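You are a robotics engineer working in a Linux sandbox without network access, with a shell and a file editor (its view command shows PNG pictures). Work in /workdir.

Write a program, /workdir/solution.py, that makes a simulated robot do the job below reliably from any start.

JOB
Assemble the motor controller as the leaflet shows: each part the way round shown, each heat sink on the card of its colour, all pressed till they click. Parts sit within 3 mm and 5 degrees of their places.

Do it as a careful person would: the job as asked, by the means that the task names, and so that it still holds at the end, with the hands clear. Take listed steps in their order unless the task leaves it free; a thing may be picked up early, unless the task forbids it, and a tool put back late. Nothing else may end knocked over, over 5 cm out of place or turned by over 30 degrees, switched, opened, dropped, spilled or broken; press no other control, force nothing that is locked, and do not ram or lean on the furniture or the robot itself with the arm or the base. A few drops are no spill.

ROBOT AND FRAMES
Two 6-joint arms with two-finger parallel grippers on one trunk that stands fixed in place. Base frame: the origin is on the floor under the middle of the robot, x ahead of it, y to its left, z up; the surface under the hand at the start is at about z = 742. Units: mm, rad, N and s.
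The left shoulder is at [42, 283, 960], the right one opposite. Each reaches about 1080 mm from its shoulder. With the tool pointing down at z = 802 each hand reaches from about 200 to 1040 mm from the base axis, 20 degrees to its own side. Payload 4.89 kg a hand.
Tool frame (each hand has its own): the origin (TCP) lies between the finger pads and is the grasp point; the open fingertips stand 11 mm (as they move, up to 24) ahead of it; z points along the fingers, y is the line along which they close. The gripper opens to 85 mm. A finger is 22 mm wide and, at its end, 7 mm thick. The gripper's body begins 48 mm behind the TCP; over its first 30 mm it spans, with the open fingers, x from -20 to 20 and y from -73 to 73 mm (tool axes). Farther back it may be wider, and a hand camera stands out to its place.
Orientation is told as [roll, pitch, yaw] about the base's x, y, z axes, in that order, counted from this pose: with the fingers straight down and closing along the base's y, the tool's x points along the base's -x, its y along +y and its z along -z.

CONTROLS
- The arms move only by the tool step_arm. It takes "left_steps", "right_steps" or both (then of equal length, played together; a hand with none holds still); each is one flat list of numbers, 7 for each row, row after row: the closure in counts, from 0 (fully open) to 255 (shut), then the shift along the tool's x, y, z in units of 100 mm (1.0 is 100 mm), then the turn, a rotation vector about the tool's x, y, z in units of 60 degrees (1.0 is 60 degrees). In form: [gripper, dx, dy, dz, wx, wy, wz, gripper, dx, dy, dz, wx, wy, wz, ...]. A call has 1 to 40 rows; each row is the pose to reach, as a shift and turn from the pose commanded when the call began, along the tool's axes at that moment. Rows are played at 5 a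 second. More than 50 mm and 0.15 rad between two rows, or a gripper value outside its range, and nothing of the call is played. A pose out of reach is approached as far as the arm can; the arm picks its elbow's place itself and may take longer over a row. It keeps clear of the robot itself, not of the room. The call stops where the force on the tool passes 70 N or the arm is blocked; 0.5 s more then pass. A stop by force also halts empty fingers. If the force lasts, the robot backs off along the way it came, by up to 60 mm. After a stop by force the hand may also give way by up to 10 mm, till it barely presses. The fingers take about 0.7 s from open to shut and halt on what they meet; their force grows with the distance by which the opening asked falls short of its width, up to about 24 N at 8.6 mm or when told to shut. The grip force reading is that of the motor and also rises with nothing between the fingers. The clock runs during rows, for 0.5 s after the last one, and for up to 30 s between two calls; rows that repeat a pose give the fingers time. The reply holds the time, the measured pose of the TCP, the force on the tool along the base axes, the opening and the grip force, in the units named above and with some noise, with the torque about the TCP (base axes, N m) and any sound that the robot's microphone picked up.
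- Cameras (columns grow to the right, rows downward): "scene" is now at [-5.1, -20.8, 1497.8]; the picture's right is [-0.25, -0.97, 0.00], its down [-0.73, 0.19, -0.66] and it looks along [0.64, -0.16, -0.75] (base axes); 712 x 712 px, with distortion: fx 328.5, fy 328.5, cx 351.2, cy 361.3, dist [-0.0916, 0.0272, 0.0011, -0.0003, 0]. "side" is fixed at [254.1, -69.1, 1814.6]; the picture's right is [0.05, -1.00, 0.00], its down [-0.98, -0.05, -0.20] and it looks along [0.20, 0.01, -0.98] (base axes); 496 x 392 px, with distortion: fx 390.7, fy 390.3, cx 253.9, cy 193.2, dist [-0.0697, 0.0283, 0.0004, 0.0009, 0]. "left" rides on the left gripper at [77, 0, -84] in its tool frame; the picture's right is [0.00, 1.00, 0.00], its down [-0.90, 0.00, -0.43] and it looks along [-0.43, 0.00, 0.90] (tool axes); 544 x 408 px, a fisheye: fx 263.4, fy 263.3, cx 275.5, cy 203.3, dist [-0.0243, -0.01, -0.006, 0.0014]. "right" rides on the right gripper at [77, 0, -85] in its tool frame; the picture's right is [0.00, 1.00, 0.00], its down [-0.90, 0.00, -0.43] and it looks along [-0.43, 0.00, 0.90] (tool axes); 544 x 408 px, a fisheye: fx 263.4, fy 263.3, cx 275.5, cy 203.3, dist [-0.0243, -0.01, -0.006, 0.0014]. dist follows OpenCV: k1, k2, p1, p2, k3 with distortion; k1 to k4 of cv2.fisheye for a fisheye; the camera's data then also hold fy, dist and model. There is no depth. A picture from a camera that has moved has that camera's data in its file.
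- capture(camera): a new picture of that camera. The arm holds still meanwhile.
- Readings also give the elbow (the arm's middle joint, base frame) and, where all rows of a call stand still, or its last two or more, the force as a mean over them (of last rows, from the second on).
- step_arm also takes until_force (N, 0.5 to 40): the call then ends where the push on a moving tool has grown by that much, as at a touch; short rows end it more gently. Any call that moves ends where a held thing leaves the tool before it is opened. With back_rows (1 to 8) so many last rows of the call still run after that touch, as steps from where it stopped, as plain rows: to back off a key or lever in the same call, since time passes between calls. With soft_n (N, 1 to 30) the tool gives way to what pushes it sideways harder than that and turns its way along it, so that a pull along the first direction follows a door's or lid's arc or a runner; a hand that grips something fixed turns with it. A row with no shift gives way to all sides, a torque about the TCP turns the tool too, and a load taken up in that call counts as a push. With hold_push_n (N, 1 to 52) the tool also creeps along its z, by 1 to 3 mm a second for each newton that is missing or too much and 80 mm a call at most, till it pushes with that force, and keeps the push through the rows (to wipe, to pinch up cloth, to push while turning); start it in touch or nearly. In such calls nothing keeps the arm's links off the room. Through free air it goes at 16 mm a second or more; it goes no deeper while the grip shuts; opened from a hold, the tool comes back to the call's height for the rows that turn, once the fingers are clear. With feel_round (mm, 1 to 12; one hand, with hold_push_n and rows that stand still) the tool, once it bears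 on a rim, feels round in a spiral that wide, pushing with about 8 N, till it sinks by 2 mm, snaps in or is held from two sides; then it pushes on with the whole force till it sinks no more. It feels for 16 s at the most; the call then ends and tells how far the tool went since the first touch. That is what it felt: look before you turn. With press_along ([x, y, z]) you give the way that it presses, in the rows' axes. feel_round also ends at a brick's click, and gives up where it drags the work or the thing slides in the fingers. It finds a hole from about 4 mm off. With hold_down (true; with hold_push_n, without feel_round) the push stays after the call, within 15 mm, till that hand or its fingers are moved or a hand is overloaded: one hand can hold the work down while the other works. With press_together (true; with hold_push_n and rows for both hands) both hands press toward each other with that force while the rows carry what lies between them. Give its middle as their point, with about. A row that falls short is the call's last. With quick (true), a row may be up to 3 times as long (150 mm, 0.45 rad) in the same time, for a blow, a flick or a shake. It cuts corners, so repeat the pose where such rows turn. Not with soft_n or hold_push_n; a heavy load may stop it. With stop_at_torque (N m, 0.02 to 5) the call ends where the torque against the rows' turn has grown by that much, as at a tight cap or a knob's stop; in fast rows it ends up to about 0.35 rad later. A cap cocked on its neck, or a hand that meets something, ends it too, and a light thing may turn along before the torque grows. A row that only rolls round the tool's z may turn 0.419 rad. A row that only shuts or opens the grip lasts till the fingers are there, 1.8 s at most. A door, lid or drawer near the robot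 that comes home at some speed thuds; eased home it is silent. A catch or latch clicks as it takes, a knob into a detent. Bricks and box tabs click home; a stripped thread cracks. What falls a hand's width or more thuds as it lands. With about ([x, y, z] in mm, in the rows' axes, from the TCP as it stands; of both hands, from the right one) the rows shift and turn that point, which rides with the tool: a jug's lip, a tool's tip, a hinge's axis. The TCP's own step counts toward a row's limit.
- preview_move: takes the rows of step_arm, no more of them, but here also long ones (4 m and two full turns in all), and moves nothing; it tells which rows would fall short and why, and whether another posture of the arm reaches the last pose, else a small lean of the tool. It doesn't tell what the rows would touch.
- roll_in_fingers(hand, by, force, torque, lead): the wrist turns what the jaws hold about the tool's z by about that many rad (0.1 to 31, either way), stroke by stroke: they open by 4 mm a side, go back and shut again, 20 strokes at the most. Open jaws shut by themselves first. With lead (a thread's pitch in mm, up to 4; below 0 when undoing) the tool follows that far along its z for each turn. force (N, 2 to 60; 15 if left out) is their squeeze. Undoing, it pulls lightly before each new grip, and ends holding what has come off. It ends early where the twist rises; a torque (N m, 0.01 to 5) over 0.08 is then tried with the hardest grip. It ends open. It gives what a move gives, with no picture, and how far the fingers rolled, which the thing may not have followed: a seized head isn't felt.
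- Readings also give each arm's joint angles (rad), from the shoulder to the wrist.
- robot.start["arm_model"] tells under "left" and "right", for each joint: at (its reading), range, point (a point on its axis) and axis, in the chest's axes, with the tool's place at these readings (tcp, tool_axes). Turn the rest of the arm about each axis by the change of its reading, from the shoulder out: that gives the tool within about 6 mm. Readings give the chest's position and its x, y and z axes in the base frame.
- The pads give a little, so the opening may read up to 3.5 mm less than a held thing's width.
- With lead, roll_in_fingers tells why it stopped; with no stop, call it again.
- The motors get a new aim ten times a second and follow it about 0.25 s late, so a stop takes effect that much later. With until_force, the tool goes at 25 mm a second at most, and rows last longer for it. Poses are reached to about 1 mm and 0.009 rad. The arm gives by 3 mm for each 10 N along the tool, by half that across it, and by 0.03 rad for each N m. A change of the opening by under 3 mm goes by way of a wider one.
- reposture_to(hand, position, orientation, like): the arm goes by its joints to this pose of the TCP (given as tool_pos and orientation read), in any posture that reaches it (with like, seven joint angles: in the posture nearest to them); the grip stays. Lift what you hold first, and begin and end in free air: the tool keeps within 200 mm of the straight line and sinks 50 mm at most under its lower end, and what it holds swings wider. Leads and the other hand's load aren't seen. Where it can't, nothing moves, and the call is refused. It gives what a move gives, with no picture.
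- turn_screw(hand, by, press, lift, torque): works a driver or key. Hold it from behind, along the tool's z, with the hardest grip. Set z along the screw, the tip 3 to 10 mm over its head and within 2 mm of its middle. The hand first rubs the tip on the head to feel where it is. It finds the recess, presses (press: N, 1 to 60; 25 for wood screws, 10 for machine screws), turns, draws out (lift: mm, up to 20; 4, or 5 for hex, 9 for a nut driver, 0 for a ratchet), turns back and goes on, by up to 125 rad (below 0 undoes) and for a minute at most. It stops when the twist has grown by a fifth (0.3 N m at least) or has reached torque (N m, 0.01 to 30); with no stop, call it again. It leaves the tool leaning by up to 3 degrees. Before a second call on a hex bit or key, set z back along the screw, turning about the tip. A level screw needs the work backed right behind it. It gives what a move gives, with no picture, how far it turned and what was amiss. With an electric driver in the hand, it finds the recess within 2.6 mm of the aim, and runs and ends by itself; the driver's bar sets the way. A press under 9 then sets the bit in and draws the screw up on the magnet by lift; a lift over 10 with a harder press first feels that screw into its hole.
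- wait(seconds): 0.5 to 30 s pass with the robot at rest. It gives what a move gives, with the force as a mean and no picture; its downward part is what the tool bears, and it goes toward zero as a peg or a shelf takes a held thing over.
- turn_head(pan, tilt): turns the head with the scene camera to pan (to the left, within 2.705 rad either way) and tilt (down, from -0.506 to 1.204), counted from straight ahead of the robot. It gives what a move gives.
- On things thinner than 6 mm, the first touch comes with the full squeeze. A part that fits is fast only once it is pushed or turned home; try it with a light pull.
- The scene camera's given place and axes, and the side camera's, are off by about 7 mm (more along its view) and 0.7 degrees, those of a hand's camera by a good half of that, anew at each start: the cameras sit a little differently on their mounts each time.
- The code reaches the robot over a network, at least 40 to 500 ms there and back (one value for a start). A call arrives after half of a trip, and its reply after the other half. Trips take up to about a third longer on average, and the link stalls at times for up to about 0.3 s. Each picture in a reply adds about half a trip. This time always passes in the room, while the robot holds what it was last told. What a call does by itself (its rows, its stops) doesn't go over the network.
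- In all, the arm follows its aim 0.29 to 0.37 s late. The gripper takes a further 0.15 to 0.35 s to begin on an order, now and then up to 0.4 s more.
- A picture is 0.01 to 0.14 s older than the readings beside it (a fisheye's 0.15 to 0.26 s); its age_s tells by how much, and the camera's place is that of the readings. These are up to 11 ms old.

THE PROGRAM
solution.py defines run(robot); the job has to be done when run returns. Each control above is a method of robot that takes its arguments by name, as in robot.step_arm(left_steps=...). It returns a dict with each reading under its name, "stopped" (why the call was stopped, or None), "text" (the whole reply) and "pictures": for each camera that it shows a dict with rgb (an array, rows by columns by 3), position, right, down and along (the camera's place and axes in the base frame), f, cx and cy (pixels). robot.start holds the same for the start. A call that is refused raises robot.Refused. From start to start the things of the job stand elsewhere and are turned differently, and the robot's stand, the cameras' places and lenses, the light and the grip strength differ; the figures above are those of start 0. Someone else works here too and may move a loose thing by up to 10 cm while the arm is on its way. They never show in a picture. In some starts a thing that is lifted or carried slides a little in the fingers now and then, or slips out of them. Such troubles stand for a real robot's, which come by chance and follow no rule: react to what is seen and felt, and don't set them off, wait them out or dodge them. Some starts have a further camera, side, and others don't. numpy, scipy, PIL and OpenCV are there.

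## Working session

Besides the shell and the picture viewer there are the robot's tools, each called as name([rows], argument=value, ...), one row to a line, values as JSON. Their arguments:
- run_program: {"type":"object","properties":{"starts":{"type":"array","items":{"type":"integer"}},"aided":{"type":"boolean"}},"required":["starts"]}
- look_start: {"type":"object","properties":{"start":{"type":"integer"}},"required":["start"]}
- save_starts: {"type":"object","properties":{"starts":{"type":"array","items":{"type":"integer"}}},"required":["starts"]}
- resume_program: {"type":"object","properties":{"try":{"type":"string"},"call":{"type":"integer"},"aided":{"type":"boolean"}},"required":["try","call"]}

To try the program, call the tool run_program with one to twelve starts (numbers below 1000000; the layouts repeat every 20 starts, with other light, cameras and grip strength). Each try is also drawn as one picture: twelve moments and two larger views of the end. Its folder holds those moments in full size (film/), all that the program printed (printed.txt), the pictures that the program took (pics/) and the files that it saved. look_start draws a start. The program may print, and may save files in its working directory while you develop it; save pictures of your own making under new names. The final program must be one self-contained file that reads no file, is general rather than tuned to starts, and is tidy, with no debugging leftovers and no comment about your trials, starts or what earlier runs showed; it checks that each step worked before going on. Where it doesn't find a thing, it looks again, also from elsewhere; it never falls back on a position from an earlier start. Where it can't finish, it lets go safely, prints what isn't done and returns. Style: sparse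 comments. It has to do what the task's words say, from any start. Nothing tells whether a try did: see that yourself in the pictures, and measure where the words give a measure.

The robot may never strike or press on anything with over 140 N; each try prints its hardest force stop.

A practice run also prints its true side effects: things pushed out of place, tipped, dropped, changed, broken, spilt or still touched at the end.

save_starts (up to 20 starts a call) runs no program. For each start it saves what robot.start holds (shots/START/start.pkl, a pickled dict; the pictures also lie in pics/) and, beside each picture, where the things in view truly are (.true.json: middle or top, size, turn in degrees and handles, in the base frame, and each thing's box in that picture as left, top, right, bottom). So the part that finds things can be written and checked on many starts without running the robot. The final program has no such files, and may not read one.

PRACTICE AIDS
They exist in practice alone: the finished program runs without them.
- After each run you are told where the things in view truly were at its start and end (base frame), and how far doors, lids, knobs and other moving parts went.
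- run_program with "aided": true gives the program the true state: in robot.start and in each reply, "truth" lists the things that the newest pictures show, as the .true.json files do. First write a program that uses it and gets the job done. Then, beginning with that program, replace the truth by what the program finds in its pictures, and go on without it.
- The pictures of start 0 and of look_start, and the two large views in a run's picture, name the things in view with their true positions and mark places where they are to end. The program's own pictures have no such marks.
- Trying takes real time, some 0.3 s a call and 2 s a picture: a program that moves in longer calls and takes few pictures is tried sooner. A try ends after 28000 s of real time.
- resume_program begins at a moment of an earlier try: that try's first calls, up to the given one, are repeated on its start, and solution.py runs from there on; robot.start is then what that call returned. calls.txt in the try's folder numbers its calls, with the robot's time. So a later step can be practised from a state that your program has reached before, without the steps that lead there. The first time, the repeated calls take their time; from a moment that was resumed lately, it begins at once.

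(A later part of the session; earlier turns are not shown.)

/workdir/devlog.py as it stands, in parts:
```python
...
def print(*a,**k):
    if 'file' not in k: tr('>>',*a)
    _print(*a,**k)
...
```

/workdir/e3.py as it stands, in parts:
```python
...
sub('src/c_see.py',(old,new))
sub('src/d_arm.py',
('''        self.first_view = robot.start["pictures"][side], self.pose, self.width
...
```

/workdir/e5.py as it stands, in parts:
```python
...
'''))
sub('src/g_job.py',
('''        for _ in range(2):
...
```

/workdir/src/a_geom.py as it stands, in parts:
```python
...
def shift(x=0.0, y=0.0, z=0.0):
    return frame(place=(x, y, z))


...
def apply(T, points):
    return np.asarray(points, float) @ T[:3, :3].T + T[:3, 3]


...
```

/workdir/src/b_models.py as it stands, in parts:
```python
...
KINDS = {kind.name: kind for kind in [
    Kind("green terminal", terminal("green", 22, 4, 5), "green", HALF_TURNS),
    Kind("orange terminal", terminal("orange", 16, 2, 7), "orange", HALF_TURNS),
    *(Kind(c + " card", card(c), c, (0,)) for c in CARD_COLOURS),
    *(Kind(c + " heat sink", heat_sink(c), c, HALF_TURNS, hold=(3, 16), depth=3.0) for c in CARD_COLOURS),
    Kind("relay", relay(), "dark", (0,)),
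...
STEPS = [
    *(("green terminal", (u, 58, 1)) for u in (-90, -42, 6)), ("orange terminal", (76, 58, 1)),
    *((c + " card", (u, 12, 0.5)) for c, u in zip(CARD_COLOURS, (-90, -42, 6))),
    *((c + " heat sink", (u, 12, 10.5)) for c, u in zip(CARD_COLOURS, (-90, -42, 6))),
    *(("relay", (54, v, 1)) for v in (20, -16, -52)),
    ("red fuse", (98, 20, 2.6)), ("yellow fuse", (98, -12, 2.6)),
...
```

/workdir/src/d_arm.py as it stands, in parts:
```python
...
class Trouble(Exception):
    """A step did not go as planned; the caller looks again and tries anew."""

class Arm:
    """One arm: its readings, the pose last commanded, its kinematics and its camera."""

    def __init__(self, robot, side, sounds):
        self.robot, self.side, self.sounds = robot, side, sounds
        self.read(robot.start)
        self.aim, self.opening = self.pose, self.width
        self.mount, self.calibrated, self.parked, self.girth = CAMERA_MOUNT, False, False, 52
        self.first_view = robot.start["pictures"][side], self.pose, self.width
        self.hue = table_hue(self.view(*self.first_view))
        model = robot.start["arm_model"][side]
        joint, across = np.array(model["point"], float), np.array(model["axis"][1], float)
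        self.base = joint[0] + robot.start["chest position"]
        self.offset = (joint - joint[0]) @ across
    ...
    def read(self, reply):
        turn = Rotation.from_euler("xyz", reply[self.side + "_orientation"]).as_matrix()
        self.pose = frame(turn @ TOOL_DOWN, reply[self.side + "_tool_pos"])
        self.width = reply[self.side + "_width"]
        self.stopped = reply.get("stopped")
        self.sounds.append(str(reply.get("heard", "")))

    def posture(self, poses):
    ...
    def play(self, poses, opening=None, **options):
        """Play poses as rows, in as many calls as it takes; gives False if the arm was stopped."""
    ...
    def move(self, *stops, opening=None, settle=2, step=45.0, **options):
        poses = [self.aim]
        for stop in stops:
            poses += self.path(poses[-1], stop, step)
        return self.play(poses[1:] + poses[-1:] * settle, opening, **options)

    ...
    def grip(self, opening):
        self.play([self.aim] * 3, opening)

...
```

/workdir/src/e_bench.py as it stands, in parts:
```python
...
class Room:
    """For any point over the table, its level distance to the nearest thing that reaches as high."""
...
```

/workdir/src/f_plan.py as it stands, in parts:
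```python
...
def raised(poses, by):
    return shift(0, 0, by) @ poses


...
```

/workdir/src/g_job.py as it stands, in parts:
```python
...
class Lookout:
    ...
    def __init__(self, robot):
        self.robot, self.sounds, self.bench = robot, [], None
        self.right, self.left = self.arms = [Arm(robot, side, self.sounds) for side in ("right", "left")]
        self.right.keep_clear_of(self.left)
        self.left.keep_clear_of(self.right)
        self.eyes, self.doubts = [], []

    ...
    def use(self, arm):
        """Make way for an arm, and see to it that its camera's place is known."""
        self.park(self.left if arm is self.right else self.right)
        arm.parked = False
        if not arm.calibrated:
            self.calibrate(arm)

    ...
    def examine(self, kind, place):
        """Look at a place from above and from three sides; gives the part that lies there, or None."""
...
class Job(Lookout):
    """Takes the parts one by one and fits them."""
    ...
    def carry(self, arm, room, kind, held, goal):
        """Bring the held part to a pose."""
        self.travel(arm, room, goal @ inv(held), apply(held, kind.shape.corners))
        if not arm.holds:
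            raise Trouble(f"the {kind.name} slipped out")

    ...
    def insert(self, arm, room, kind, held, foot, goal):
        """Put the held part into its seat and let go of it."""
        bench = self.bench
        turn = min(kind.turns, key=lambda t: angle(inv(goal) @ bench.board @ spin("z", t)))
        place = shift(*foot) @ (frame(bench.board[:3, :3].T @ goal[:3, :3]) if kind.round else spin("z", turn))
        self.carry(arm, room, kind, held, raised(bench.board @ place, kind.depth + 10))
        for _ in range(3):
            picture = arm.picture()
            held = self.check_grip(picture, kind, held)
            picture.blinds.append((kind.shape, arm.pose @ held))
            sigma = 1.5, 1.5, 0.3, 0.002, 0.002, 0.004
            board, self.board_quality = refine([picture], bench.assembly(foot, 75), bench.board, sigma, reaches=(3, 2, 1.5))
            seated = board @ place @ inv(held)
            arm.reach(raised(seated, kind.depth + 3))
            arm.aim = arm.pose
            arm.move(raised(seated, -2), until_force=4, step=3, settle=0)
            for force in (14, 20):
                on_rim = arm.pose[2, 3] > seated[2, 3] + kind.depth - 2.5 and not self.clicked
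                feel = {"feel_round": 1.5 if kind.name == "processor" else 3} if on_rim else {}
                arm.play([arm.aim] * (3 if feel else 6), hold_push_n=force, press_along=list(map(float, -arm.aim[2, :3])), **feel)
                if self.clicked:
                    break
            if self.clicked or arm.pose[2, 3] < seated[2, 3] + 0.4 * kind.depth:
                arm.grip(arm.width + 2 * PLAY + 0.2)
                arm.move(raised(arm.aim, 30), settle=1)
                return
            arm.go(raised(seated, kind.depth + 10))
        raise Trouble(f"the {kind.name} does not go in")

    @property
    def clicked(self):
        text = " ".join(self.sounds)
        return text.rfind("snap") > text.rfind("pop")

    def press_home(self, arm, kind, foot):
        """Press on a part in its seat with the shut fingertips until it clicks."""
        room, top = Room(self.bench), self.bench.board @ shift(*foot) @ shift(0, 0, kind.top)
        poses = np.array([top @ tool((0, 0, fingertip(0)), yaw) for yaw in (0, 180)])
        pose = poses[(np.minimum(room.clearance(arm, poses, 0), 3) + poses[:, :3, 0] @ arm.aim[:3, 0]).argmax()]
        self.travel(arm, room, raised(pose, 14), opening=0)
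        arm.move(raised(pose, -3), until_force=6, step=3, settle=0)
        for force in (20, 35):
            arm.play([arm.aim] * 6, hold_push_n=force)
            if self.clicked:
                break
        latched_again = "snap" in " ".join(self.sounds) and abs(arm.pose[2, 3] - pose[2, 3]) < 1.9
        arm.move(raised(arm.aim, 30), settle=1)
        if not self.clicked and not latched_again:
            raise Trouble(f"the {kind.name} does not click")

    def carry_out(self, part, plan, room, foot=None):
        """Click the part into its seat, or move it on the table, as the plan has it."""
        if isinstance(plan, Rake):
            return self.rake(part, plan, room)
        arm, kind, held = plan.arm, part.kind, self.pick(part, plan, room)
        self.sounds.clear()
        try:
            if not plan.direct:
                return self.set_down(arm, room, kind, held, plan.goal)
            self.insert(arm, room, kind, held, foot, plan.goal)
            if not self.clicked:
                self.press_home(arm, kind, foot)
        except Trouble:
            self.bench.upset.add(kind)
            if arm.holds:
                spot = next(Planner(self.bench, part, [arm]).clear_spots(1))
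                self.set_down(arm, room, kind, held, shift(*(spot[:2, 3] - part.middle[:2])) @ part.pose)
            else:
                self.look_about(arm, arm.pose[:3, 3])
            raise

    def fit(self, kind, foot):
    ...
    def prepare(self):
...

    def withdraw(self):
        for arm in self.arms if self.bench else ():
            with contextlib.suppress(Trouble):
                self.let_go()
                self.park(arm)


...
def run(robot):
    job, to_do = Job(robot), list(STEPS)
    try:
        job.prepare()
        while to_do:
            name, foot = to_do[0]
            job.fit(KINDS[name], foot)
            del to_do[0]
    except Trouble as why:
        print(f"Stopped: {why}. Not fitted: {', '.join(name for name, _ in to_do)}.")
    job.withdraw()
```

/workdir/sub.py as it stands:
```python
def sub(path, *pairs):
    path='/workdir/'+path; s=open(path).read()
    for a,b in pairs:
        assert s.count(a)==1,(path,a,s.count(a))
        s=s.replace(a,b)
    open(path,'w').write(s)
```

```bash
cd /workdir && rm -rf src_v3 && cp -r src src_v3 && cat > e1.py <<'EOF'
from sub import sub
sub('src/b_models.py',('HALF_TURNS, hold=(3, 16), depth=3.0)','HALF_TURNS, axes=(1,), hold=(3, 16), depth=3.0)'))
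sub('src/d_arm.py',
('''class Arm:
    """One arm: its readings, the pose last commanded, its kinematics and its camera."""

    def __init__(self, robot, side, sounds):
        self.robot, self.side, self.sounds = robot, side, sounds
''','''class Ear:
    """Counts the latches that are heard to take and to let go, and notes where the hand was at the last pop."""

    def __init__(self):
        self.snaps, self.latched, self.popped_at = 0, 0, None

    def hear(self, reply, place):
        heard = str(reply.get("heard", ""))
        self.snaps += heard.count("snap")
        self.latched += heard.count("snap") - heard.count("pop")
        if "pop" in heard:
            self.popped_at = place


class Arm:
    """One arm: its readings, the pose last commanded, its kinematics and its camera."""

    def __init__(self, robot, side, ear):
        self.robot, self.side, self.ear = robot, side, ear
'''),
('''        self.stopped = reply.get("stopped")
        self.sounds.append(str(reply.get("heard", "")))
''','''        self.stopped = reply.get("stopped")
        self.ear.hear(reply, self.pose[:3, 3])
'''),
('''        self.sounds.append(str(reply.get("heard", "")))
        return balance''','''        self.ear.hear(reply, self.pose[:3, 3])
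        return balance'''))
sub('src/g_job.py',
('''        self.robot, self.sounds, self.bench = robot, [], None
        self.right, self.left = self.arms = [Arm(robot, side, self.sounds) for side in ("right", "left")]
''','''        self.robot, self.ear, self.bench = robot, Ear(), None
        self.right, self.left = self.arms = [Arm(robot, side, self.ear) for side in ("right", "left")]
'''),
('''        self.carry(arm, room, kind, held, raised(bench.board @ place, kind.depth + 10))
        for _ in range(3):
''','''        self.carry(arm, room, kind, held, raised(bench.board @ place, kind.depth + 10))
        latched = self.ear.latched
        for _ in range(3):
'''),
('''kind.depth - 2.5 and not self.clicked''','''kind.depth - 2.5 and self.ear.latched <= latched'''),
('''                if self.clicked:
                    break
            if self.clicked or arm.pose[2, 3] < seated[2, 3] + 0.4 * kind.depth:
                arm.grip(''','''                if self.ear.latched > latched:
                    break
            if self.ear.latched > latched or arm.pose[2, 3] < seated[2, 3] + 0.4 * kind.depth:
                # The fingertips draw back as they open, which would lift the part if the hand did not push.
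                arm.play([raised(arm.aim, -1.2)])
                arm.grip('''),
('''    @property
    def clicked(self):
        text = " ".join(self.sounds)
        return text.rfind("snap") > text.rfind("pop")

    def press_home(self, arm, kind, foot):
        """Press on a part in its seat with the shut fingertips until it clicks."""
        room, top = Room(self.bench), self.bench.board @ shift(*foot) @ shift(0, 0, kind.top)
''','''    def press_home(self, kind, foot):
        """Press on a part in its seat with the shut fingertips; gives whether it clicked or stands at its height."""
        arm, latched = self.right, self.ear.latched
        self.use(arm)
        room, top = Room(self.bench), self.bench.board @ shift(*foot) @ shift(0, 0, kind.top)
'''),
('''        arm.move(raised(pose, -3), until_force=6, step=3, settle=0)
        for force in (20, 35):
            arm.play([arm.aim] * 6, hold_push_n=force)
            if self.clicked:
                break
        latched_again = "snap" in " ".join(self.sounds) and abs(arm.pose[2, 3] - pose[2, 3]) < 1.9
        arm.move(raised(arm.aim, 30), settle=1)
        if not self.clicked and not latched_again:
            raise Trouble(f"the {kind.name} does not click")
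''','''        touched = not arm.move(raised(pose, -5), until_force=6, step=3, settle=0)
        for force in (20, 35):
            if touched and self.ear.latched <= latched:
                arm.play([arm.aim] * 6, hold_push_n=force)
        level = abs(arm.pose[2, 3] - pose[2, 3]) < 2.5
        arm.move(raised(arm.aim, 30), settle=1)
        return self.ear.latched > latched or level

    def looks_seated(self, kind, foot):
        seat = apply(self.bench.board @ shift(*foot), kind.shape.centre)
        self.bench.fitted.remove((kind, foot))
        try:
            part = self.examine(kind, seat)
        finally:
            self.bench.fitted.append((kind, foot))
        return part is not None and np.linalg.norm(part.middle - seat) < 3

    def secure(self):
        """After a pop, press the parts near it home again; one that is out of its seat counts as not fitted."""
        bench, place = self.bench, self.ear.popped_at
        if place is None:
            return
        self.ear.popped_at = None
        topmost = {foot[:2]: (kind, foot) for kind, foot in bench.fitted}.values()
        near = sorted(topmost, key=lambda step: np.linalg.norm((apply(bench.board, step[1]) - place)[:2]))[:4]
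        for in_seat, step in itertools.product((self.press_home, self.looks_seated), near):
            with contextlib.suppress(Trouble):
                if self.ear.latched < len(bench.fitted) and step in bench.fitted and not in_seat(*step):
                    bench.fitted.remove(step)
                    bench.upset.add(step[0])
'''),
('''        self.sounds.clear()
        try:''','''        snaps = self.ear.snaps
        try:'''),
('''            if not self.clicked:
                self.press_home(arm, kind, foot)
''','''            if self.ear.snaps == snaps:
                self.press_home(kind, foot)
            if self.ear.snaps == snaps:
                raise Trouble(f"the {kind.name} does not click")
'''),
('''    def withdraw(self):
''','''    def steps_left(self):
        fitted = self.bench.fitted if self.bench else []
        return [(KINDS[name], foot) for name, foot in STEPS if (KINDS[name], foot) not in fitted]

    def withdraw(self):
'''),
('''    job, to_do = Job(robot), list(STEPS)
    try:
        job.prepare()
        while to_do:
            name, foot = to_do[0]
            job.fit(KINDS[name], foot)
            del to_do[0]
    except Trouble as why:
        print(f"Stopped: {why}. Not fitted: {', '.join(name for name, _ in to_do)}.")
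    job.withdraw()''','''    job = Job(robot)
    try:
        job.prepare()
        for _ in range(len(STEPS) + 5):
            if job.steps_left():
                job.fit(*job.steps_left()[0])
                job.secure()
    except Trouble as why:
        print(f"Stopped: {why}.")
    job.withdraw()
    if job.steps_left():
        print(f"Not fitted: {', '.join(kind.name for kind, _ in job.steps_left())}.")
    elif job.ear.latched < len(STEPS):
        print("Not done: a part came loose and did not click again.")
    else:
        print(f"All {len(STEPS)} parts have clicked in.")'''))
EOF
python e1.py && sh mk.sh && grep -n "sounds\|clicked" src/*.py dv.py devlog.py; cat src/a_geom.py | sed -n 1,120p
```

```text
src/g_job.py:388:        """Press on a part in its seat with the shut fingertips; gives whether it clicked or stands at its height."""
src/g_job.py:519:        print(f"All {len(STEPS)} parts have clicked in.")
import contextlib
import functools
import itertools

import cv2
import numpy as np
from scipy.spatial import ConvexHull
from scipy.spatial.transform import Rotation

UP = np.array([0.0, 0.0, 1.0])
TOOL_DOWN = np.diag([-1.0, 1.0, -1.0])
PAINTS = {
    "table": (128, 168, 192), "dark": (42, 45, 48), "white": (225, 228, 225), "steel": (180, 188, 188),
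    "mirror": (160, 195, 215), "print": (165, 172, 178), "gold": (190, 165, 90), "red": (165, 38, 36),
    "purple": (92, 48, 140), "blue": (33, 68, 145), "green": (70, 180, 95), "orange": (230, 128, 48),
    "yellow": (222, 196, 45), "teal": (28, 138, 142), "board": (50, 125, 75), "pink": (240, 160, 190),
}
PAINT = {name: i for i, name in enumerate(PAINTS)}
COLOURS = np.array(list(PAINTS.values()), np.float32)


def frame(turn=np.eye(3), place=(0, 0, 0)):
    T = np.eye(4)
    T[:3, :3] = turn
    T[:3, 3] = place
    return T


def shift(x=0.0, y=0.0, z=0.0):
    return frame(place=(x, y, z))


def spin(axis, degrees):
    return frame(Rotation.from_euler(axis, degrees, degrees=True).as_matrix())


def twist(x):
    return frame(Rotation.from_rotvec(x[3:6]).as_matrix(), x[:3])


def inv(T):
    return frame(T[:3, :3].T, -T[:3, :3].T @ T[:3, 3])


def apply(T, points):
    return np.asarray(points, float) @ T[:3, :3].T + T[:3, 3]


def unit(v):
    return v / (np.linalg.norm(v, axis=-1, keepdims=True) + 1e-12)


def rotvec(T):
    return Rotation.from_matrix(T[:3, :3]).as_rotvec()


def angle(T):
    return np.degrees(np.linalg.norm(rotvec(T)))


def heading(T):
    return np.degrees(np.arctan2(T[1, 0], T[0, 0]))


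def wrap(degrees):
    return (degrees + 180) % 360 - 180


def tool(place, yaw=0.0, pitch=0.0):
    return shift(*place) @ spin("z", yaw) @ spin("y", pitch) @ frame(TOOL_DOWN)


class Picture:
    """A camera picture with its lens model and its pose in the base frame."""

    def __init__(self, data, pose=None):
        self.rgb = np.asarray(data["rgb"], np.float32)
        self.focal = np.array([data["f"], data.get("fy", data["f"])])
        self.centre = np.array([data["cx"], data["cy"]])
        self.dist = np.append(np.asarray(data.get("dist", []), float), np.zeros(5))[:5]
        self.fisheye = data.get("model") == "fisheye"
        axes = np.array([data["right"], data["down"], data["along"]], float).T
        self.pose = frame(Rotation.from_matrix(axes).as_matrix(), data["position"]) if pose is None else pose
        self.blinds, self.backdrops = [], []

    @property
    def eye(self):
        return self.pose[:3, 3]

    def lens(self, q):
        k = self.dist
        if self.fisheye:
            r = np.hypot(q[..., 0], q[..., 1]) + 1e-9
            a = np.arctan2(r, q[..., 2])
            s = a * a
            xy = q[..., :2] * (a * (1 + s * (k[0] + s * (k[1] + s * (k[2] + s * k[3])))) / r)[..., None]
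        else:
            xy = np.clip(q[..., :2] / np.maximum(q[..., 2:], 1e-3), -2, 2)
            s = (xy ** 2).sum(-1)
            xy = xy * (1 + s * (k[0] + s * (k[1] + s * k[4])))[..., None]
        return xy * self.focal + self.centre

    def project(self, points):
        return self.lens(apply(inv(self.pose), points))

    def inside(self, uv, margin=3):
        h, w = self.rgb.shape[:2]
        ok = (uv[..., 0] > margin) & (uv[..., 0] < w - margin) & (uv[..., 1] > margin) & (uv[..., 1] < h - margin)
        if self.fisheye:
            ok &= np.linalg.norm(uv - self.centre, axis=-1) < 0.97 * self.focal[0]
        return ok

    def sees(self, points, against_table=False):
        """Which points lie in the picture and are not hidden; if asked, with no backdrop behind them either."""
        flat = np.reshape(points, (-1, 3))
        ok = self.inside(self.project(flat))
        for things, limit in ((self.blinds, 1), (self.backdrops, 1e3 if against_table else 1)):
            for shape, pose in things:
                back = inv(pose)
                eye = apply(back, self.eye)
```

```bash
cd /workdir && sed -n 120,290p src/a_geom.py; cat src/c_see.py
```

```text
                eye = apply(back, self.eye)
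                ok[ok] = shape.cast(eye, apply(back, flat[ok]) - eye)[0] > limit
        return ok.reshape(np.shape(points)[:-1])

    def sample(self, uv):
        uv = uv.astype(np.float32)
        return cv2.remap(self.rgb, uv[..., 0], uv[..., 1], cv2.INTER_CUBIC, borderMode=cv2.BORDER_REPLICATE)


def box(size, z, paint, at=(0, 0), bevel=0.0, drum=False, sharp=True):
    """A block (or an upright drum) of a shape; z is its foot and top."""
    return ((*at, (z[0] + z[1]) / 2), (size[0] / 2, size[1] / 2, (z[1] - z[0]) / 2), PAINT[paint], bevel, drum, sharp)


class Shape:
    """A solid made of blocks and drums, with points along its edges."""

    def __init__(self, pieces, spacing=1.5):
        self.pieces = pieces
        self.mid, self.half, self.paint, self.bevel, self.drum, self.sharp = map(np.array, zip(*pieces))
        self.low, self.high = (self.mid - self.half).min(0), (self.mid + self.half).max(0)
        self.centre, self.size = (self.low + self.high) / 2, self.high - self.low
        self.radius = np.linalg.norm(self.size) / 2
        signs = np.array([[x, y, z] for x in (-1, 1) for y in (-1, 1) for z in (-1, 1)])
        self.corners = (self.mid[:, None] + self.half[:, None] * signs).reshape(-1, 3)
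        rows = [row for i in np.flatnonzero(self.sharp) for row in self._edges(i, spacing)]
        if rows:
            self.point, self.along, self.face1, self.face2, self.owner, self.crease = map(np.array, zip(*rows))

    def _edges(self, i, spacing):
        mid, half, eye = self.mid[i], self.half[i], np.eye(3)

        def stations(h):
            n = int((2 * h - 1.0) / spacing + 0.6)
            return (np.arange(n) - (n - 1) / 2) * spacing

        if self.drum[i]:
            n = max(8, int(2 * np.pi * half[0] / spacing))
            for a in np.arange(n) * 2 * np.pi / n:
                out, before, after = (np.array([np.cos(b), np.sin(b), 0]) for b in (a, a - np.pi / n, a + np.pi / n))
                for s in (-1, 1):
                    yield mid + out * half[0] + s * UP * half[2], np.cross(UP, out), out, s * UP, i, True
                for t in stations(half[2]):
                    yield mid + out * half[0] + t * UP, UP, before, after, i, False
            return
        for a, b, c in ((0, 1, 2), (1, 2, 0), (2, 0, 1)):
            for sb in (-1, 1):
                for sc in (-1, 1) if half[2] > 0.1 or a == 1 else (1,) if a == 0 else ():
                    if half[2] <= 0.1 and a == 1 and sb < 0:
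                        continue
                    for t in stations(half[a]):
                        place = mid + eye[a] * t + eye[b] * half[b] * sb + eye[c] * half[c] * sc
                        yield place, eye[a], eye[b] * sb, eye[c] * sc, i, True

    def cast(self, eye, rays):
        """First hit of each ray: its length in rays (inf for none), the piece and the face's axis."""
        rays = np.where(np.abs(rays) < 1e-6, 1e-6, rays).astype(np.float32)
        step = 1 / rays.T
        best = np.full(len(rays), np.inf, np.float32)
        piece = np.full(len(rays), -1)
        axis = np.zeros(len(rays), int)
        for i, (mid, half) in enumerate(zip((self.mid - eye).astype(np.float32), self.half.astype(np.float32))):
            middle, spread = mid[:, None] * step, half[:, None] * np.abs(step)
            if self.drum[i]:
                flat = (rays[:, :2] ** 2).sum(1)
                middle[:2] = rays[:, :2] @ mid[:2] / flat
                room = half[0] ** 2 - (rays[:, 0] * mid[1] - rays[:, 1] * mid[0]) ** 2 / flat
                spread[:2] = np.sign(room) * np.sqrt(np.abs(room) / flat)
            enter = middle - spread
            near = enter.max(0)
            hit = np.flatnonzero((near < (middle + spread).min(0)) & (near < best) & (near > 0))
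            best[hit], piece[hit], axis[hit] = near[hit], i, enter[:, hit].argmax(0)
        return best, piece, axis

    def shade(self, piece, axis, pose, ground):
        light = 0.58 + 0.42 * np.abs(pose[2, :3])
        return np.where((piece >= 0)[:, None], COLOURS[self.paint[piece]] * light[axis][:, None], ground)

    def outline(self, picture, pose, ground=None):
        """The edge points that the picture should show, their directions and the colour step across them."""
        eye = apply(inv(pose), picture.eye)
        sight = unit(self.point - eye)
        front1, front2 = (sight * self.face1).sum(1) < 0, (sight * self.face2).sum(1) < 0
        keep = np.flatnonzero((front1 != front2) | (front1 & self.crease))
        point, along, sight, rim = self.point[keep], self.along[keep], sight[keep], (front1 != front2)[keep]
        out = self.face1[keep] + self.face2[keep]
        across = unit(np.cross(sight, along))
        flip = np.where((across * out).sum(1) < 0, -1, 1)[:, None]
        across, along = across * flip, along * flip
        point = point + self.bevel[self.owner[keep]][:, None] * (np.where(rim[:, None], across, unit(out)) - out)
        gap = 0.3 + 0.4 * self.bevel[self.owner[keep]][:, None]
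        reach = np.linalg.norm(point - eye, axis=1)
        (t1, piece1, axis1), (t2, piece2, axis2) = (self.cast(eye, point + s * gap * across - eye) for s in (-1, 1))
        back = np.full(3, np.nan) if ground is None else ground
        step = self.shade(piece2, axis2, pose, back) - self.shade(piece1, axis1, pose, back)
        ok = (piece1 == self.owner[keep]) & ((1 - np.minimum(t1, t2)) * reach < 2.5)
        ok &= ~(np.abs(step).max(1) < 12) & (np.abs((sight * along).sum(1)) < 0.9)
        ok &= picture.sees(apply(pose, point))
        return point[ok], along[ok], across[ok], step[ok]


def find_edges(picture, shape, pose, reach, ground=None):
    """Search across each edge of the shape; gives model points, picture points, normals and weights."""
    point, along, across, step = shape.outline(picture, pose, ground)
    if len(point) < 4:
        return point, np.zeros((len(point), 2)), np.zeros((len(point), 2)), np.zeros(len(point))
    uv = picture.project(apply(pose, point))
    tangent = unit(picture.project(apply(pose, point + 0.1 * along)) - uv)
    normal = tangent[:, ::-1] * [1, -1]
    normal *= np.sign(((picture.project(apply(pose, point + 0.1 * across)) - uv) * normal).sum(1))[:, None]
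    offsets = np.arange(-2 * reach - 4, 2 * reach + 5) / 2
    line = uv[:, None] + offsets[:, None] * normal[:, None]
    profile = sum(picture.sample(line + t * tangent[:, None]) for t in (-1, 0, 1)) / 3
    slope = (profile[:, 3:-1] - profile[:, 1:-3]) / 2 + (profile[:, 4:] - profile[:, :-4]) / 4
    contrast = np.linalg.norm(slope, axis=2)
    known = np.nan_to_num(np.linalg.norm(step, axis=1)) > 70
    agree = (slope * unit(np.nan_to_num(step))[:, None]).sum(2) / (contrast + 1e-6)
    contrast = contrast * np.where(known[:, None], np.clip(0.5 + agree, 0.05, 1), 1)
    left, middle, right = contrast[:, :-2], contrast[:, 1:-1], contrast[:, 2:]
    offsets = offsets[3:-3]
    merit = np.where((middle >= left) & (middle > right), np.sqrt(middle), 0) * np.exp(-(offsets / (1.3 * reach)) ** 2)
    pick = np.arange(len(point)), merit.argmax(1)
    left, middle, right = left[pick], middle[pick], right[pick]
    found = offsets[pick[1]] + 0.25 * np.clip((right - left) / (2 * middle - left - right + 1e-6), -1, 1)
    weight = np.where(merit[pick] > 0, np.clip((middle - 4) / 25, 0, 1), 0)
    return point, uv + found[:, None] * normal, normal, weight


def solve(misfit, x, sigma, scale, rounds=4):
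    """Robust Gauss-Newton; misfit gives residuals and weights, sigma is the prior spread about zero."""
    x, sigma = np.array(x, float), np.asarray(sigma, float)
    steps = np.minimum(sigma, 1) * 1e-3
    for _ in range(rounds):
        r, weight = misfit(x)
        J = np.stack([(misfit(x + d)[0] - r) / h for d, h in zip(np.diag(steps), steps)], 1)
        weight = weight / (1 + (r / scale) ** 2) ** 2
        x -= np.linalg.solve(J.T @ (J * weight[:, None]) + np.diag(sigma ** -2.0), J.T @ (weight * r) + x / sigma ** 2)
    return x


def edge_gaps(picture, pose, edges):
    point, uv, normal, _ = edges
    return ((picture.project(apply(pose, point)) - uv) * normal).sum(1)


def refine(pictures, shape, pose, sigma, axes=np.eye(4), reaches=(4, 3, 2, 1.5), ground=None, start=None):
    """Fit a shape's pose to edges. It may shift and turn about its middle, along the given axes, by about sigma."""
    pivot = frame(axes[:3, :3], apply(pose, shape.centre))
    local = inv(pivot) @ pose
    x = np.zeros(6) if start is None else np.array(start, float)
    sigma = np.maximum(sigma, 1e-4)

    def placed(x):
        return pivot @ twist(x) @ local

    def misfit(x):
        return np.concatenate([edge_gaps(p, placed(x), e) for p, e in zip(pictures, edges)]), weight

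    for reach in reaches:
        edges = [find_edges(p, shape, placed(x), reach, ground) for p in pictures]
        weight = np.concatenate([e[3] for e in edges])
        if weight.sum() < 4:
            return placed(x), 0.0
        x = solve(misfit, x, sigma, 0.6 * reach, 3)
    return placed(x), float(np.mean(np.minimum(2 * weight, 1) * (np.abs(misfit(x)[0]) < 0.8)))


FAMILIES = (("table",), ("dark", "steel"), ("red",), ("orange", "yellow"), ("green", "teal"), ("blue",), ("purple",))


def chroma(rgb):
    rgb = np.log(np.maximum(rgb, 0) + 10)
    return np.stack([rgb[..., 0] - rgb[..., 1], rgb[..., 2] - rgb[..., 1]], -1)


def family(rgb):
    """Sort colours into FAMILIES by their hue."""
    index, paints = zip(*((i, PAINT[name]) for i, names in enumerate(FAMILIES[2:], 2) for name in names))
    tint = chroma(rgb)
    found = np.take(index, (tint @ unit(chroma(COLOURS[list(paints)])).T).argmax(-1))
    found[np.linalg.norm(tint - 0.4 * chroma(COLOURS[0]), axis=-1) < 0.27] = 1
    return found * ((np.linalg.norm(tint - chroma(COLOURS[0]), axis=-1) > 0.115) | (rgb[..., 1] < 65))


def hue(rgb):
    return np.log(rgb[..., [0, 2]].clip(1) / rgb[..., 1:2].clip(1))


def table_hue(picture):
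    """The hue that the table has in this camera, from a picture that shows it from high up."""
    grid = level_grid((380, -520), (880, 800), TABLE_Z, 6.0)
    rgb = picture.sample(picture.project(grid))[picture.sees(grid)]
    return np.median(hue(rgb[rgb[:, 2] <= max(248, np.percentile(rgb[:, 2], 30))]), 0) if len(rgb) else hue(COLOURS[0])


def balance(picture, middle):
    """Scale the colours so that the table, whose hue is about middle, has its usual colour."""
    rgb = picture.rgb[::4, ::4].reshape(-1, 3)
    rgb, green = rgb[rgb.min(1) > 30], COLOURS[0, 1]
    for width in (0.12, 0.07):
        near = rgb[np.linalg.norm(hue(rgb) - middle, axis=1) < width]
        if (near[:, 2] < 248).sum() > 200:
            middle, green = np.median(hue(near[near[:, 2] < 248]), 0), np.clip(np.percentile(near[:, 1], 60), 120, 215)
    rgb = picture.rgb * np.float32(COLOURS[0] / (green * np.exp([middle[0], 0, middle[1]])))
    # Where blue is burnt out, take it from the other two as on the way from white to the table's colour.
    guess = rgb[..., 1] * np.exp(-0.49 * hue(rgb)[..., 0].clip(-0.3, 0))
    rgb[..., 2] = np.where(picture.rgb[..., 2] > 248, np.maximum(rgb[..., 2], guess), rgb[..., 2])
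    picture.rgb = rgb
    return picture


class Patch:
    """A square view of a picture, aimed at a point, in which shapes can be tried against the bare table."""

    def __init__(self, picture, middle, radius, reach, cells=26):
        self.eye, self.middle = picture.eye, np.array(middle, float)
        sight = unit(self.middle - self.eye)
        right = unit(np.cross(picture.pose[:3, 1], sight))
        pixel = np.linalg.norm(self.middle - self.eye) / picture.focal[0]
        self.cell = max(0.9 * pixel, radius / cells)
        self.pad = int(reach / self.cell) + 1
        n = int((radius + 5) / self.cell) + 2 + self.pad
        steps = np.arange(-n, n + 1) * self.cell
        self.points = self.middle + steps[:, None, None] * np.cross(sight, right) + steps[None, :, None] * right
        self.inner = np.s_[self.pad:-self.pad, self.pad:-self.pad]
        self.seen, self.plain = picture.sees(self.points), picture.sees(self.points, True)
        rgb = picture.sample(picture.project(self.points))
        self.bare = self.plain & (family(rgb) == 0)
        self.ground = np.median(rgb[self.bare], 0) if self.bare.sum() > 30 else COLOURS[0]
        self.blur = np.hypot(0.9 * pixel / self.cell, 0.8)
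        self.deshadow = np.eye(3) - 0.6 * np.outer(unit(self.ground), unit(self.ground))
        self.gap = self.filtered((rgb - self.ground) * self.seen[..., None], 0.8)

    def filtered(self, image, blur):
        return cv2.GaussianBlur(np.float32(image @ self.deshadow), (0, 0), blur)

    def draw(self, shape, pose, points):
        """How the shape should differ from the table, how light and glare would change that, and its mask."""
        back = inv(pose)
        _, piece, axis = shape.cast(apply(back, self.eye), (points - self.eye).reshape(-1, 3) @ back[:3, :3].T)
        inside = (piece >= 0)[:, None]
        colour = shape.shade(piece, axis, pose, 0)
        level = inside * np.abs(pose[2, axis])[:, None] * np.ones(3)
        layers = colour - inside * self.ground, 0.3 * colour, 50 * level
        return [self.filtered(layer.reshape(points.shape), self.blur) for layer in layers], inside.reshape(points.shape[:2])

    @staticmethod
    def explained(match, gram):
        """The squared difference that the layers explain, given their products with the picture and each other."""
        rest = match[..., 1:] - gram[0, 1:]
        stiff = gram[1:, 1:] + 0.01 * gram[0, 0] * np.eye(2)
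        x = np.clip(rest @ np.linalg.inv(stiff + 1e-3), (-1.3, -0.1), (1.6, 3))
        return 2 * match[..., 0] - gram[0, 0] + (2 * x * rest - (x @ stiff) * x).sum(-1)

    def slide(self, shape, pose, crisp=False):
        """The shape's best score over all level shifts, and the shifted pose; crisp leaves out soft shadows."""
        gap, *layers = self.gap, *self.draw(shape, pose, self.points[self.inner])[0]
        if crisp:
            gap, *layers = (image - cv2.GaussianBlur(image, (0, 0), 3) for image in (gap, *layers))
        flat, gap = np.reshape(layers, (3, -1)), gap * self.plain[..., None]
        score = self.explained(np.stack([cv2.matchTemplate(gap, t, cv2.TM_CCORR) for t in layers], -1), flat @ flat.T)
        row, column = np.unravel_index(score.argmax(), score.shape)
        half = (len(self.points) - len(score)) // 2
        ray = self.points[row + half, column + half] - self.eye
        moved = self.eye + ray * (self.middle[2] - self.eye[2]) / ray[2] - self.middle
        return score.max() * self.cell ** 2, shift(*moved) @ pose

    def judge(self, shape, pose):
        """The shape's score, how well it accounts for all that is in and round it, and the share of it seen."""
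        layers, inside = self.draw(shape, pose, self.points)
        away = cv2.distanceTransform(np.uint8(~inside), cv2.DIST_L2, 3)
        near = (away < 2 + 3 / self.cell) & self.plain
        ring = near & (away > 2)
        used = (near | (inside & self.seen)) & ~(ring & self.bare)
        flat, gap = np.array([t[used].ravel() for t in layers]), self.gap[used].ravel()
        score = self.explained(flat @ gap, flat @ flat.T)
        fit = score / (gap @ gap + 1) - 0.4 * max(0.85 - self.bare[ring].sum() / (ring.sum() + 1), 0)
        return score * self.cell ** 2, fit, self.seen[inside].sum() / (inside.sum() + 1)


class Sighting:
    """A part as one picture shows it."""

    def __init__(self, kind, pose, picture, patch, edges=0.5):
        self.kind, self.pose, self.eye, self.patch, self.edges = kind, pose, picture.eye, patch, edges
        self.middle = apply(pose, kind.shape.centre)
        self.score, fit, self.share = patch.judge(kind.shape, pose)
        self.fit = min(fit + max(edges - 0.7, 0), 1)
        self.distance = np.linalg.norm(self.middle - picture.eye)

    @property
    def lies_as_usual(self):
        return self.pose[2, :3] @ self.kind.rests[0][2, :3] > 0.95

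    @property
    def certain(self):
        """Whether it was seen well enough to be gripped; round things of the same colour fail by their edges."""
        plain = self.kind.paint in ("dark", "steel", "orange", "yellow")
        return self.distance < 235 and self.fit > 0.6 and self.edges > (0.45 if plain else 0.25)

    def overlaps(self, other):
        return np.linalg.norm(self.middle - other.middle) < 0.55 * (self.kind.shape.radius + other.kind.shape.radius)

    def sharpened(self, picture):
        """The same part, fitted to the picture's edges; it may also be half a turn round."""
        shape, trials = self.kind.shape, []
        for turn in (0,) if 180 in self.kind.turns and self.pose[2, 2] > 0.99 else (0, 180):
            pose = shift(*self.middle) @ spin("z", turn) @ shift(*-self.middle) @ self.pose
            sigma = (2, 2, 0.1, 0.003, 0.003, 0.1)
            pose, edges = refine([picture], shape, pose, sigma, reaches=(3, 2, 1.5), ground=self.patch.ground)
            trials.append(Sighting(self.kind, pose, picture, self.patch, edges))
        return max(trials, key=lambda s: s.score)

    def seen_again(self, picture, reach):
        patch = Patch(picture, self.middle, self.kind.shape.radius, reach)
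        return Sighting(self.kind, patch.slide(self.kind.shape, self.pose)[1], picture, patch)

    def followed(self, picture):
        """The same part in a closer picture; where glare spoils its colours, the edges vouch for it."""
        new = self.seen_again(picture, 3)
        new = new.sharpened(picture) if new.distance < 240 else new
        if new.edges > 0.7:
            new.fit, new.score = max(new.fit, 0.65), max(new.score, self.score)
        new.fit *= new.share > 0.75
        return new


def on_level(picture, point, z):
    ray = point - picture.eye
    return picture.eye + ray * (z - picture.eye[2]) / ray[2]


def try_rest(picture, kind, rest, near, floor, step=15):
    """Search turns and shifts of a part that lies in one way near a point."""
    shape = kind.shape
    middle = on_level(picture, near, floor + apply(rest, shape.centre)[2])
    patch = Patch(picture, middle, shape.radius, 8 + 0.4 * shape.radius)
    span = 360 // len(kind.turns) if abs(rest[2, 2]) > 0.99 else 360
    crisp = kind.paint == "dark" and np.linalg.norm(middle - picture.eye) < 260

    def at(yaw):
        return (*patch.slide(shape, shift(middle[0], middle[1], floor) @ spin("z", yaw) @ rest, crisp), yaw)

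    trials = sorted((at(yaw) for yaw in range(0, span, step)), key=lambda t: -t[0])
    trials += [at(t[2] + d * step / 3) for t in trials[:2] for d in (-1, 1)]
    return Sighting(kind, max(trials, key=lambda t: t[0])[1], picture, patch)


def level_grid(low, high, z, cell):
    x, y = np.meshgrid(np.arange(low[0], high[0], cell), np.arange(low[1], high[1], cell), indexing="ij")
    return np.stack([x, y, np.full_like(x, z)], -1)


def spot_board(picture, table):
    """The board's rough pose in a picture, or None."""
    grid = level_grid((100, -900), (1200, 900), table + BOARD_HEIGHT, 6.0)
    green = (family(picture.sample(picture.project(grid))) == family(COLOURS)[PAINT["board"]]) & picture.sees(grid)
    heat = cv2.blur(np.float32(green), (25, 25))
    if heat.max() < 0.3:
        return None
    middle = grid.reshape(-1, 3)[heat.argmax()]
    patch = Patch(picture, middle, BOARD.radius, 70, 40)
    trials = [(*patch.slide(BOARD, shift(*middle) @ spin("z", yaw)), yaw) for yaw in range(0, 360, 10)]
    _, pose, yaw = max(trials, key=lambda t: t[0])
    patch = Patch(picture, pose[:3, 3], BOARD.radius, 20, 60)
    trials = [patch.slide(BOARD, shift(*pose[:3, 3]) @ spin("z", yaw + d)) for d in np.arange(-7.5, 8, 1.5)]
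    pose = max(trials, key=lambda t: t[0])[1]
    return pose if patch.judge(BOARD, pose)[1] > 0.5 else None


def spot_blobs(picture, grid):
    """Coloured spots amid bare table: a point of the level grid, the kinds it could be, and if it stands alone."""
    rgb = picture.sample(picture.project(grid))
    colour, sight = family(rgb), grid - picture.eye
    seen = picture.sees(grid, True) & (np.linalg.norm(sight[..., :2], axis=2) < 1.25 * -sight[..., 2])
    bare, known = (cv2.blur(np.float32(mask), (41, 41)) for mask in (seen & (colour == 0), seen))
    masks = [((colour == 1) & (rgb[..., 1] < 90), ("dark",)), *((colour == i, FAMILIES[i]) for i in range(1, len(FAMILIES)))]
    for mask, paints in masks:
        heat = cv2.GaussianBlur(np.float32(seen & mask), (0, 0), 2.7) * (bare > 0.45 * known)
        _, labels, stats, _ = cv2.connectedComponentsWithStats(np.uint8(heat > 0.25))
        peaks = (heat > 0.3) & (heat == cv2.dilate(heat, np.ones((15, 15), np.uint8)))
        for near, label in zip(grid[peaks], labels[peaks]):
            yield near, [kind for kind in KINDS.values() if kind.paint in paints], stats[label, 2:4].max() < 36


def calibrate(pictures, board, mount, board_sigma):
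    """Fit the board's pose and the camera's place on the hand to pictures of the board; also gives the fit's quality."""
    def placed(x):
        for picture in pictures:
            picture.pose = picture.tool @ mount @ twist(x[6:])
        return board @ twist(x[:6])

    def misfit(x):
        pose = placed(x)
        return np.concatenate([edge_gaps(p, pose, e) for p, e in zip(pictures, edges)]), weight

    x, sigma = np.zeros(12), np.array([*board_sigma, 5, 5, 5, 0.01, 0.01, 0.01])
    edges = []
    for picture in pictures:
        patch = Patch(picture, board[:3, 3], BOARD.radius, 25, 60)
        own = max((patch.slide(BOARD, board @ spin("z", d)) for d in (-2, 0, 2)), key=lambda t: t[0])[1]
        own = refine([picture], BOARD, own, (5, 5, 8, 0.02, 0.02, 0.03), reaches=(6, 5, 4, 3, 2), ground=COLOURS[0])[0]
        edges.append(find_edges(picture, BOARD, own, 2, COLOURS[0]))
    weight = 0.3 * np.concatenate([e[3] for e in edges])
    for scale in (20, 5, 2):
        x = solve(misfit, x, sigma, scale, 2)
    for reach in (3, 2, 1.5):
        pose = placed(x)
        edges = [find_edges(p, BOARD, pose, reach, COLOURS[0]) for p in pictures]
        weight = 0.3 * np.concatenate([e[3] for e in edges])
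        x = solve(misfit, x, sigma, 0.4 * reach, 3)
    quality = weight @ (np.abs(misfit(x)[0]) < 0.6) / (weight.sum() + 1)
    return placed(x), mount @ twist(x[6:]), quality
```

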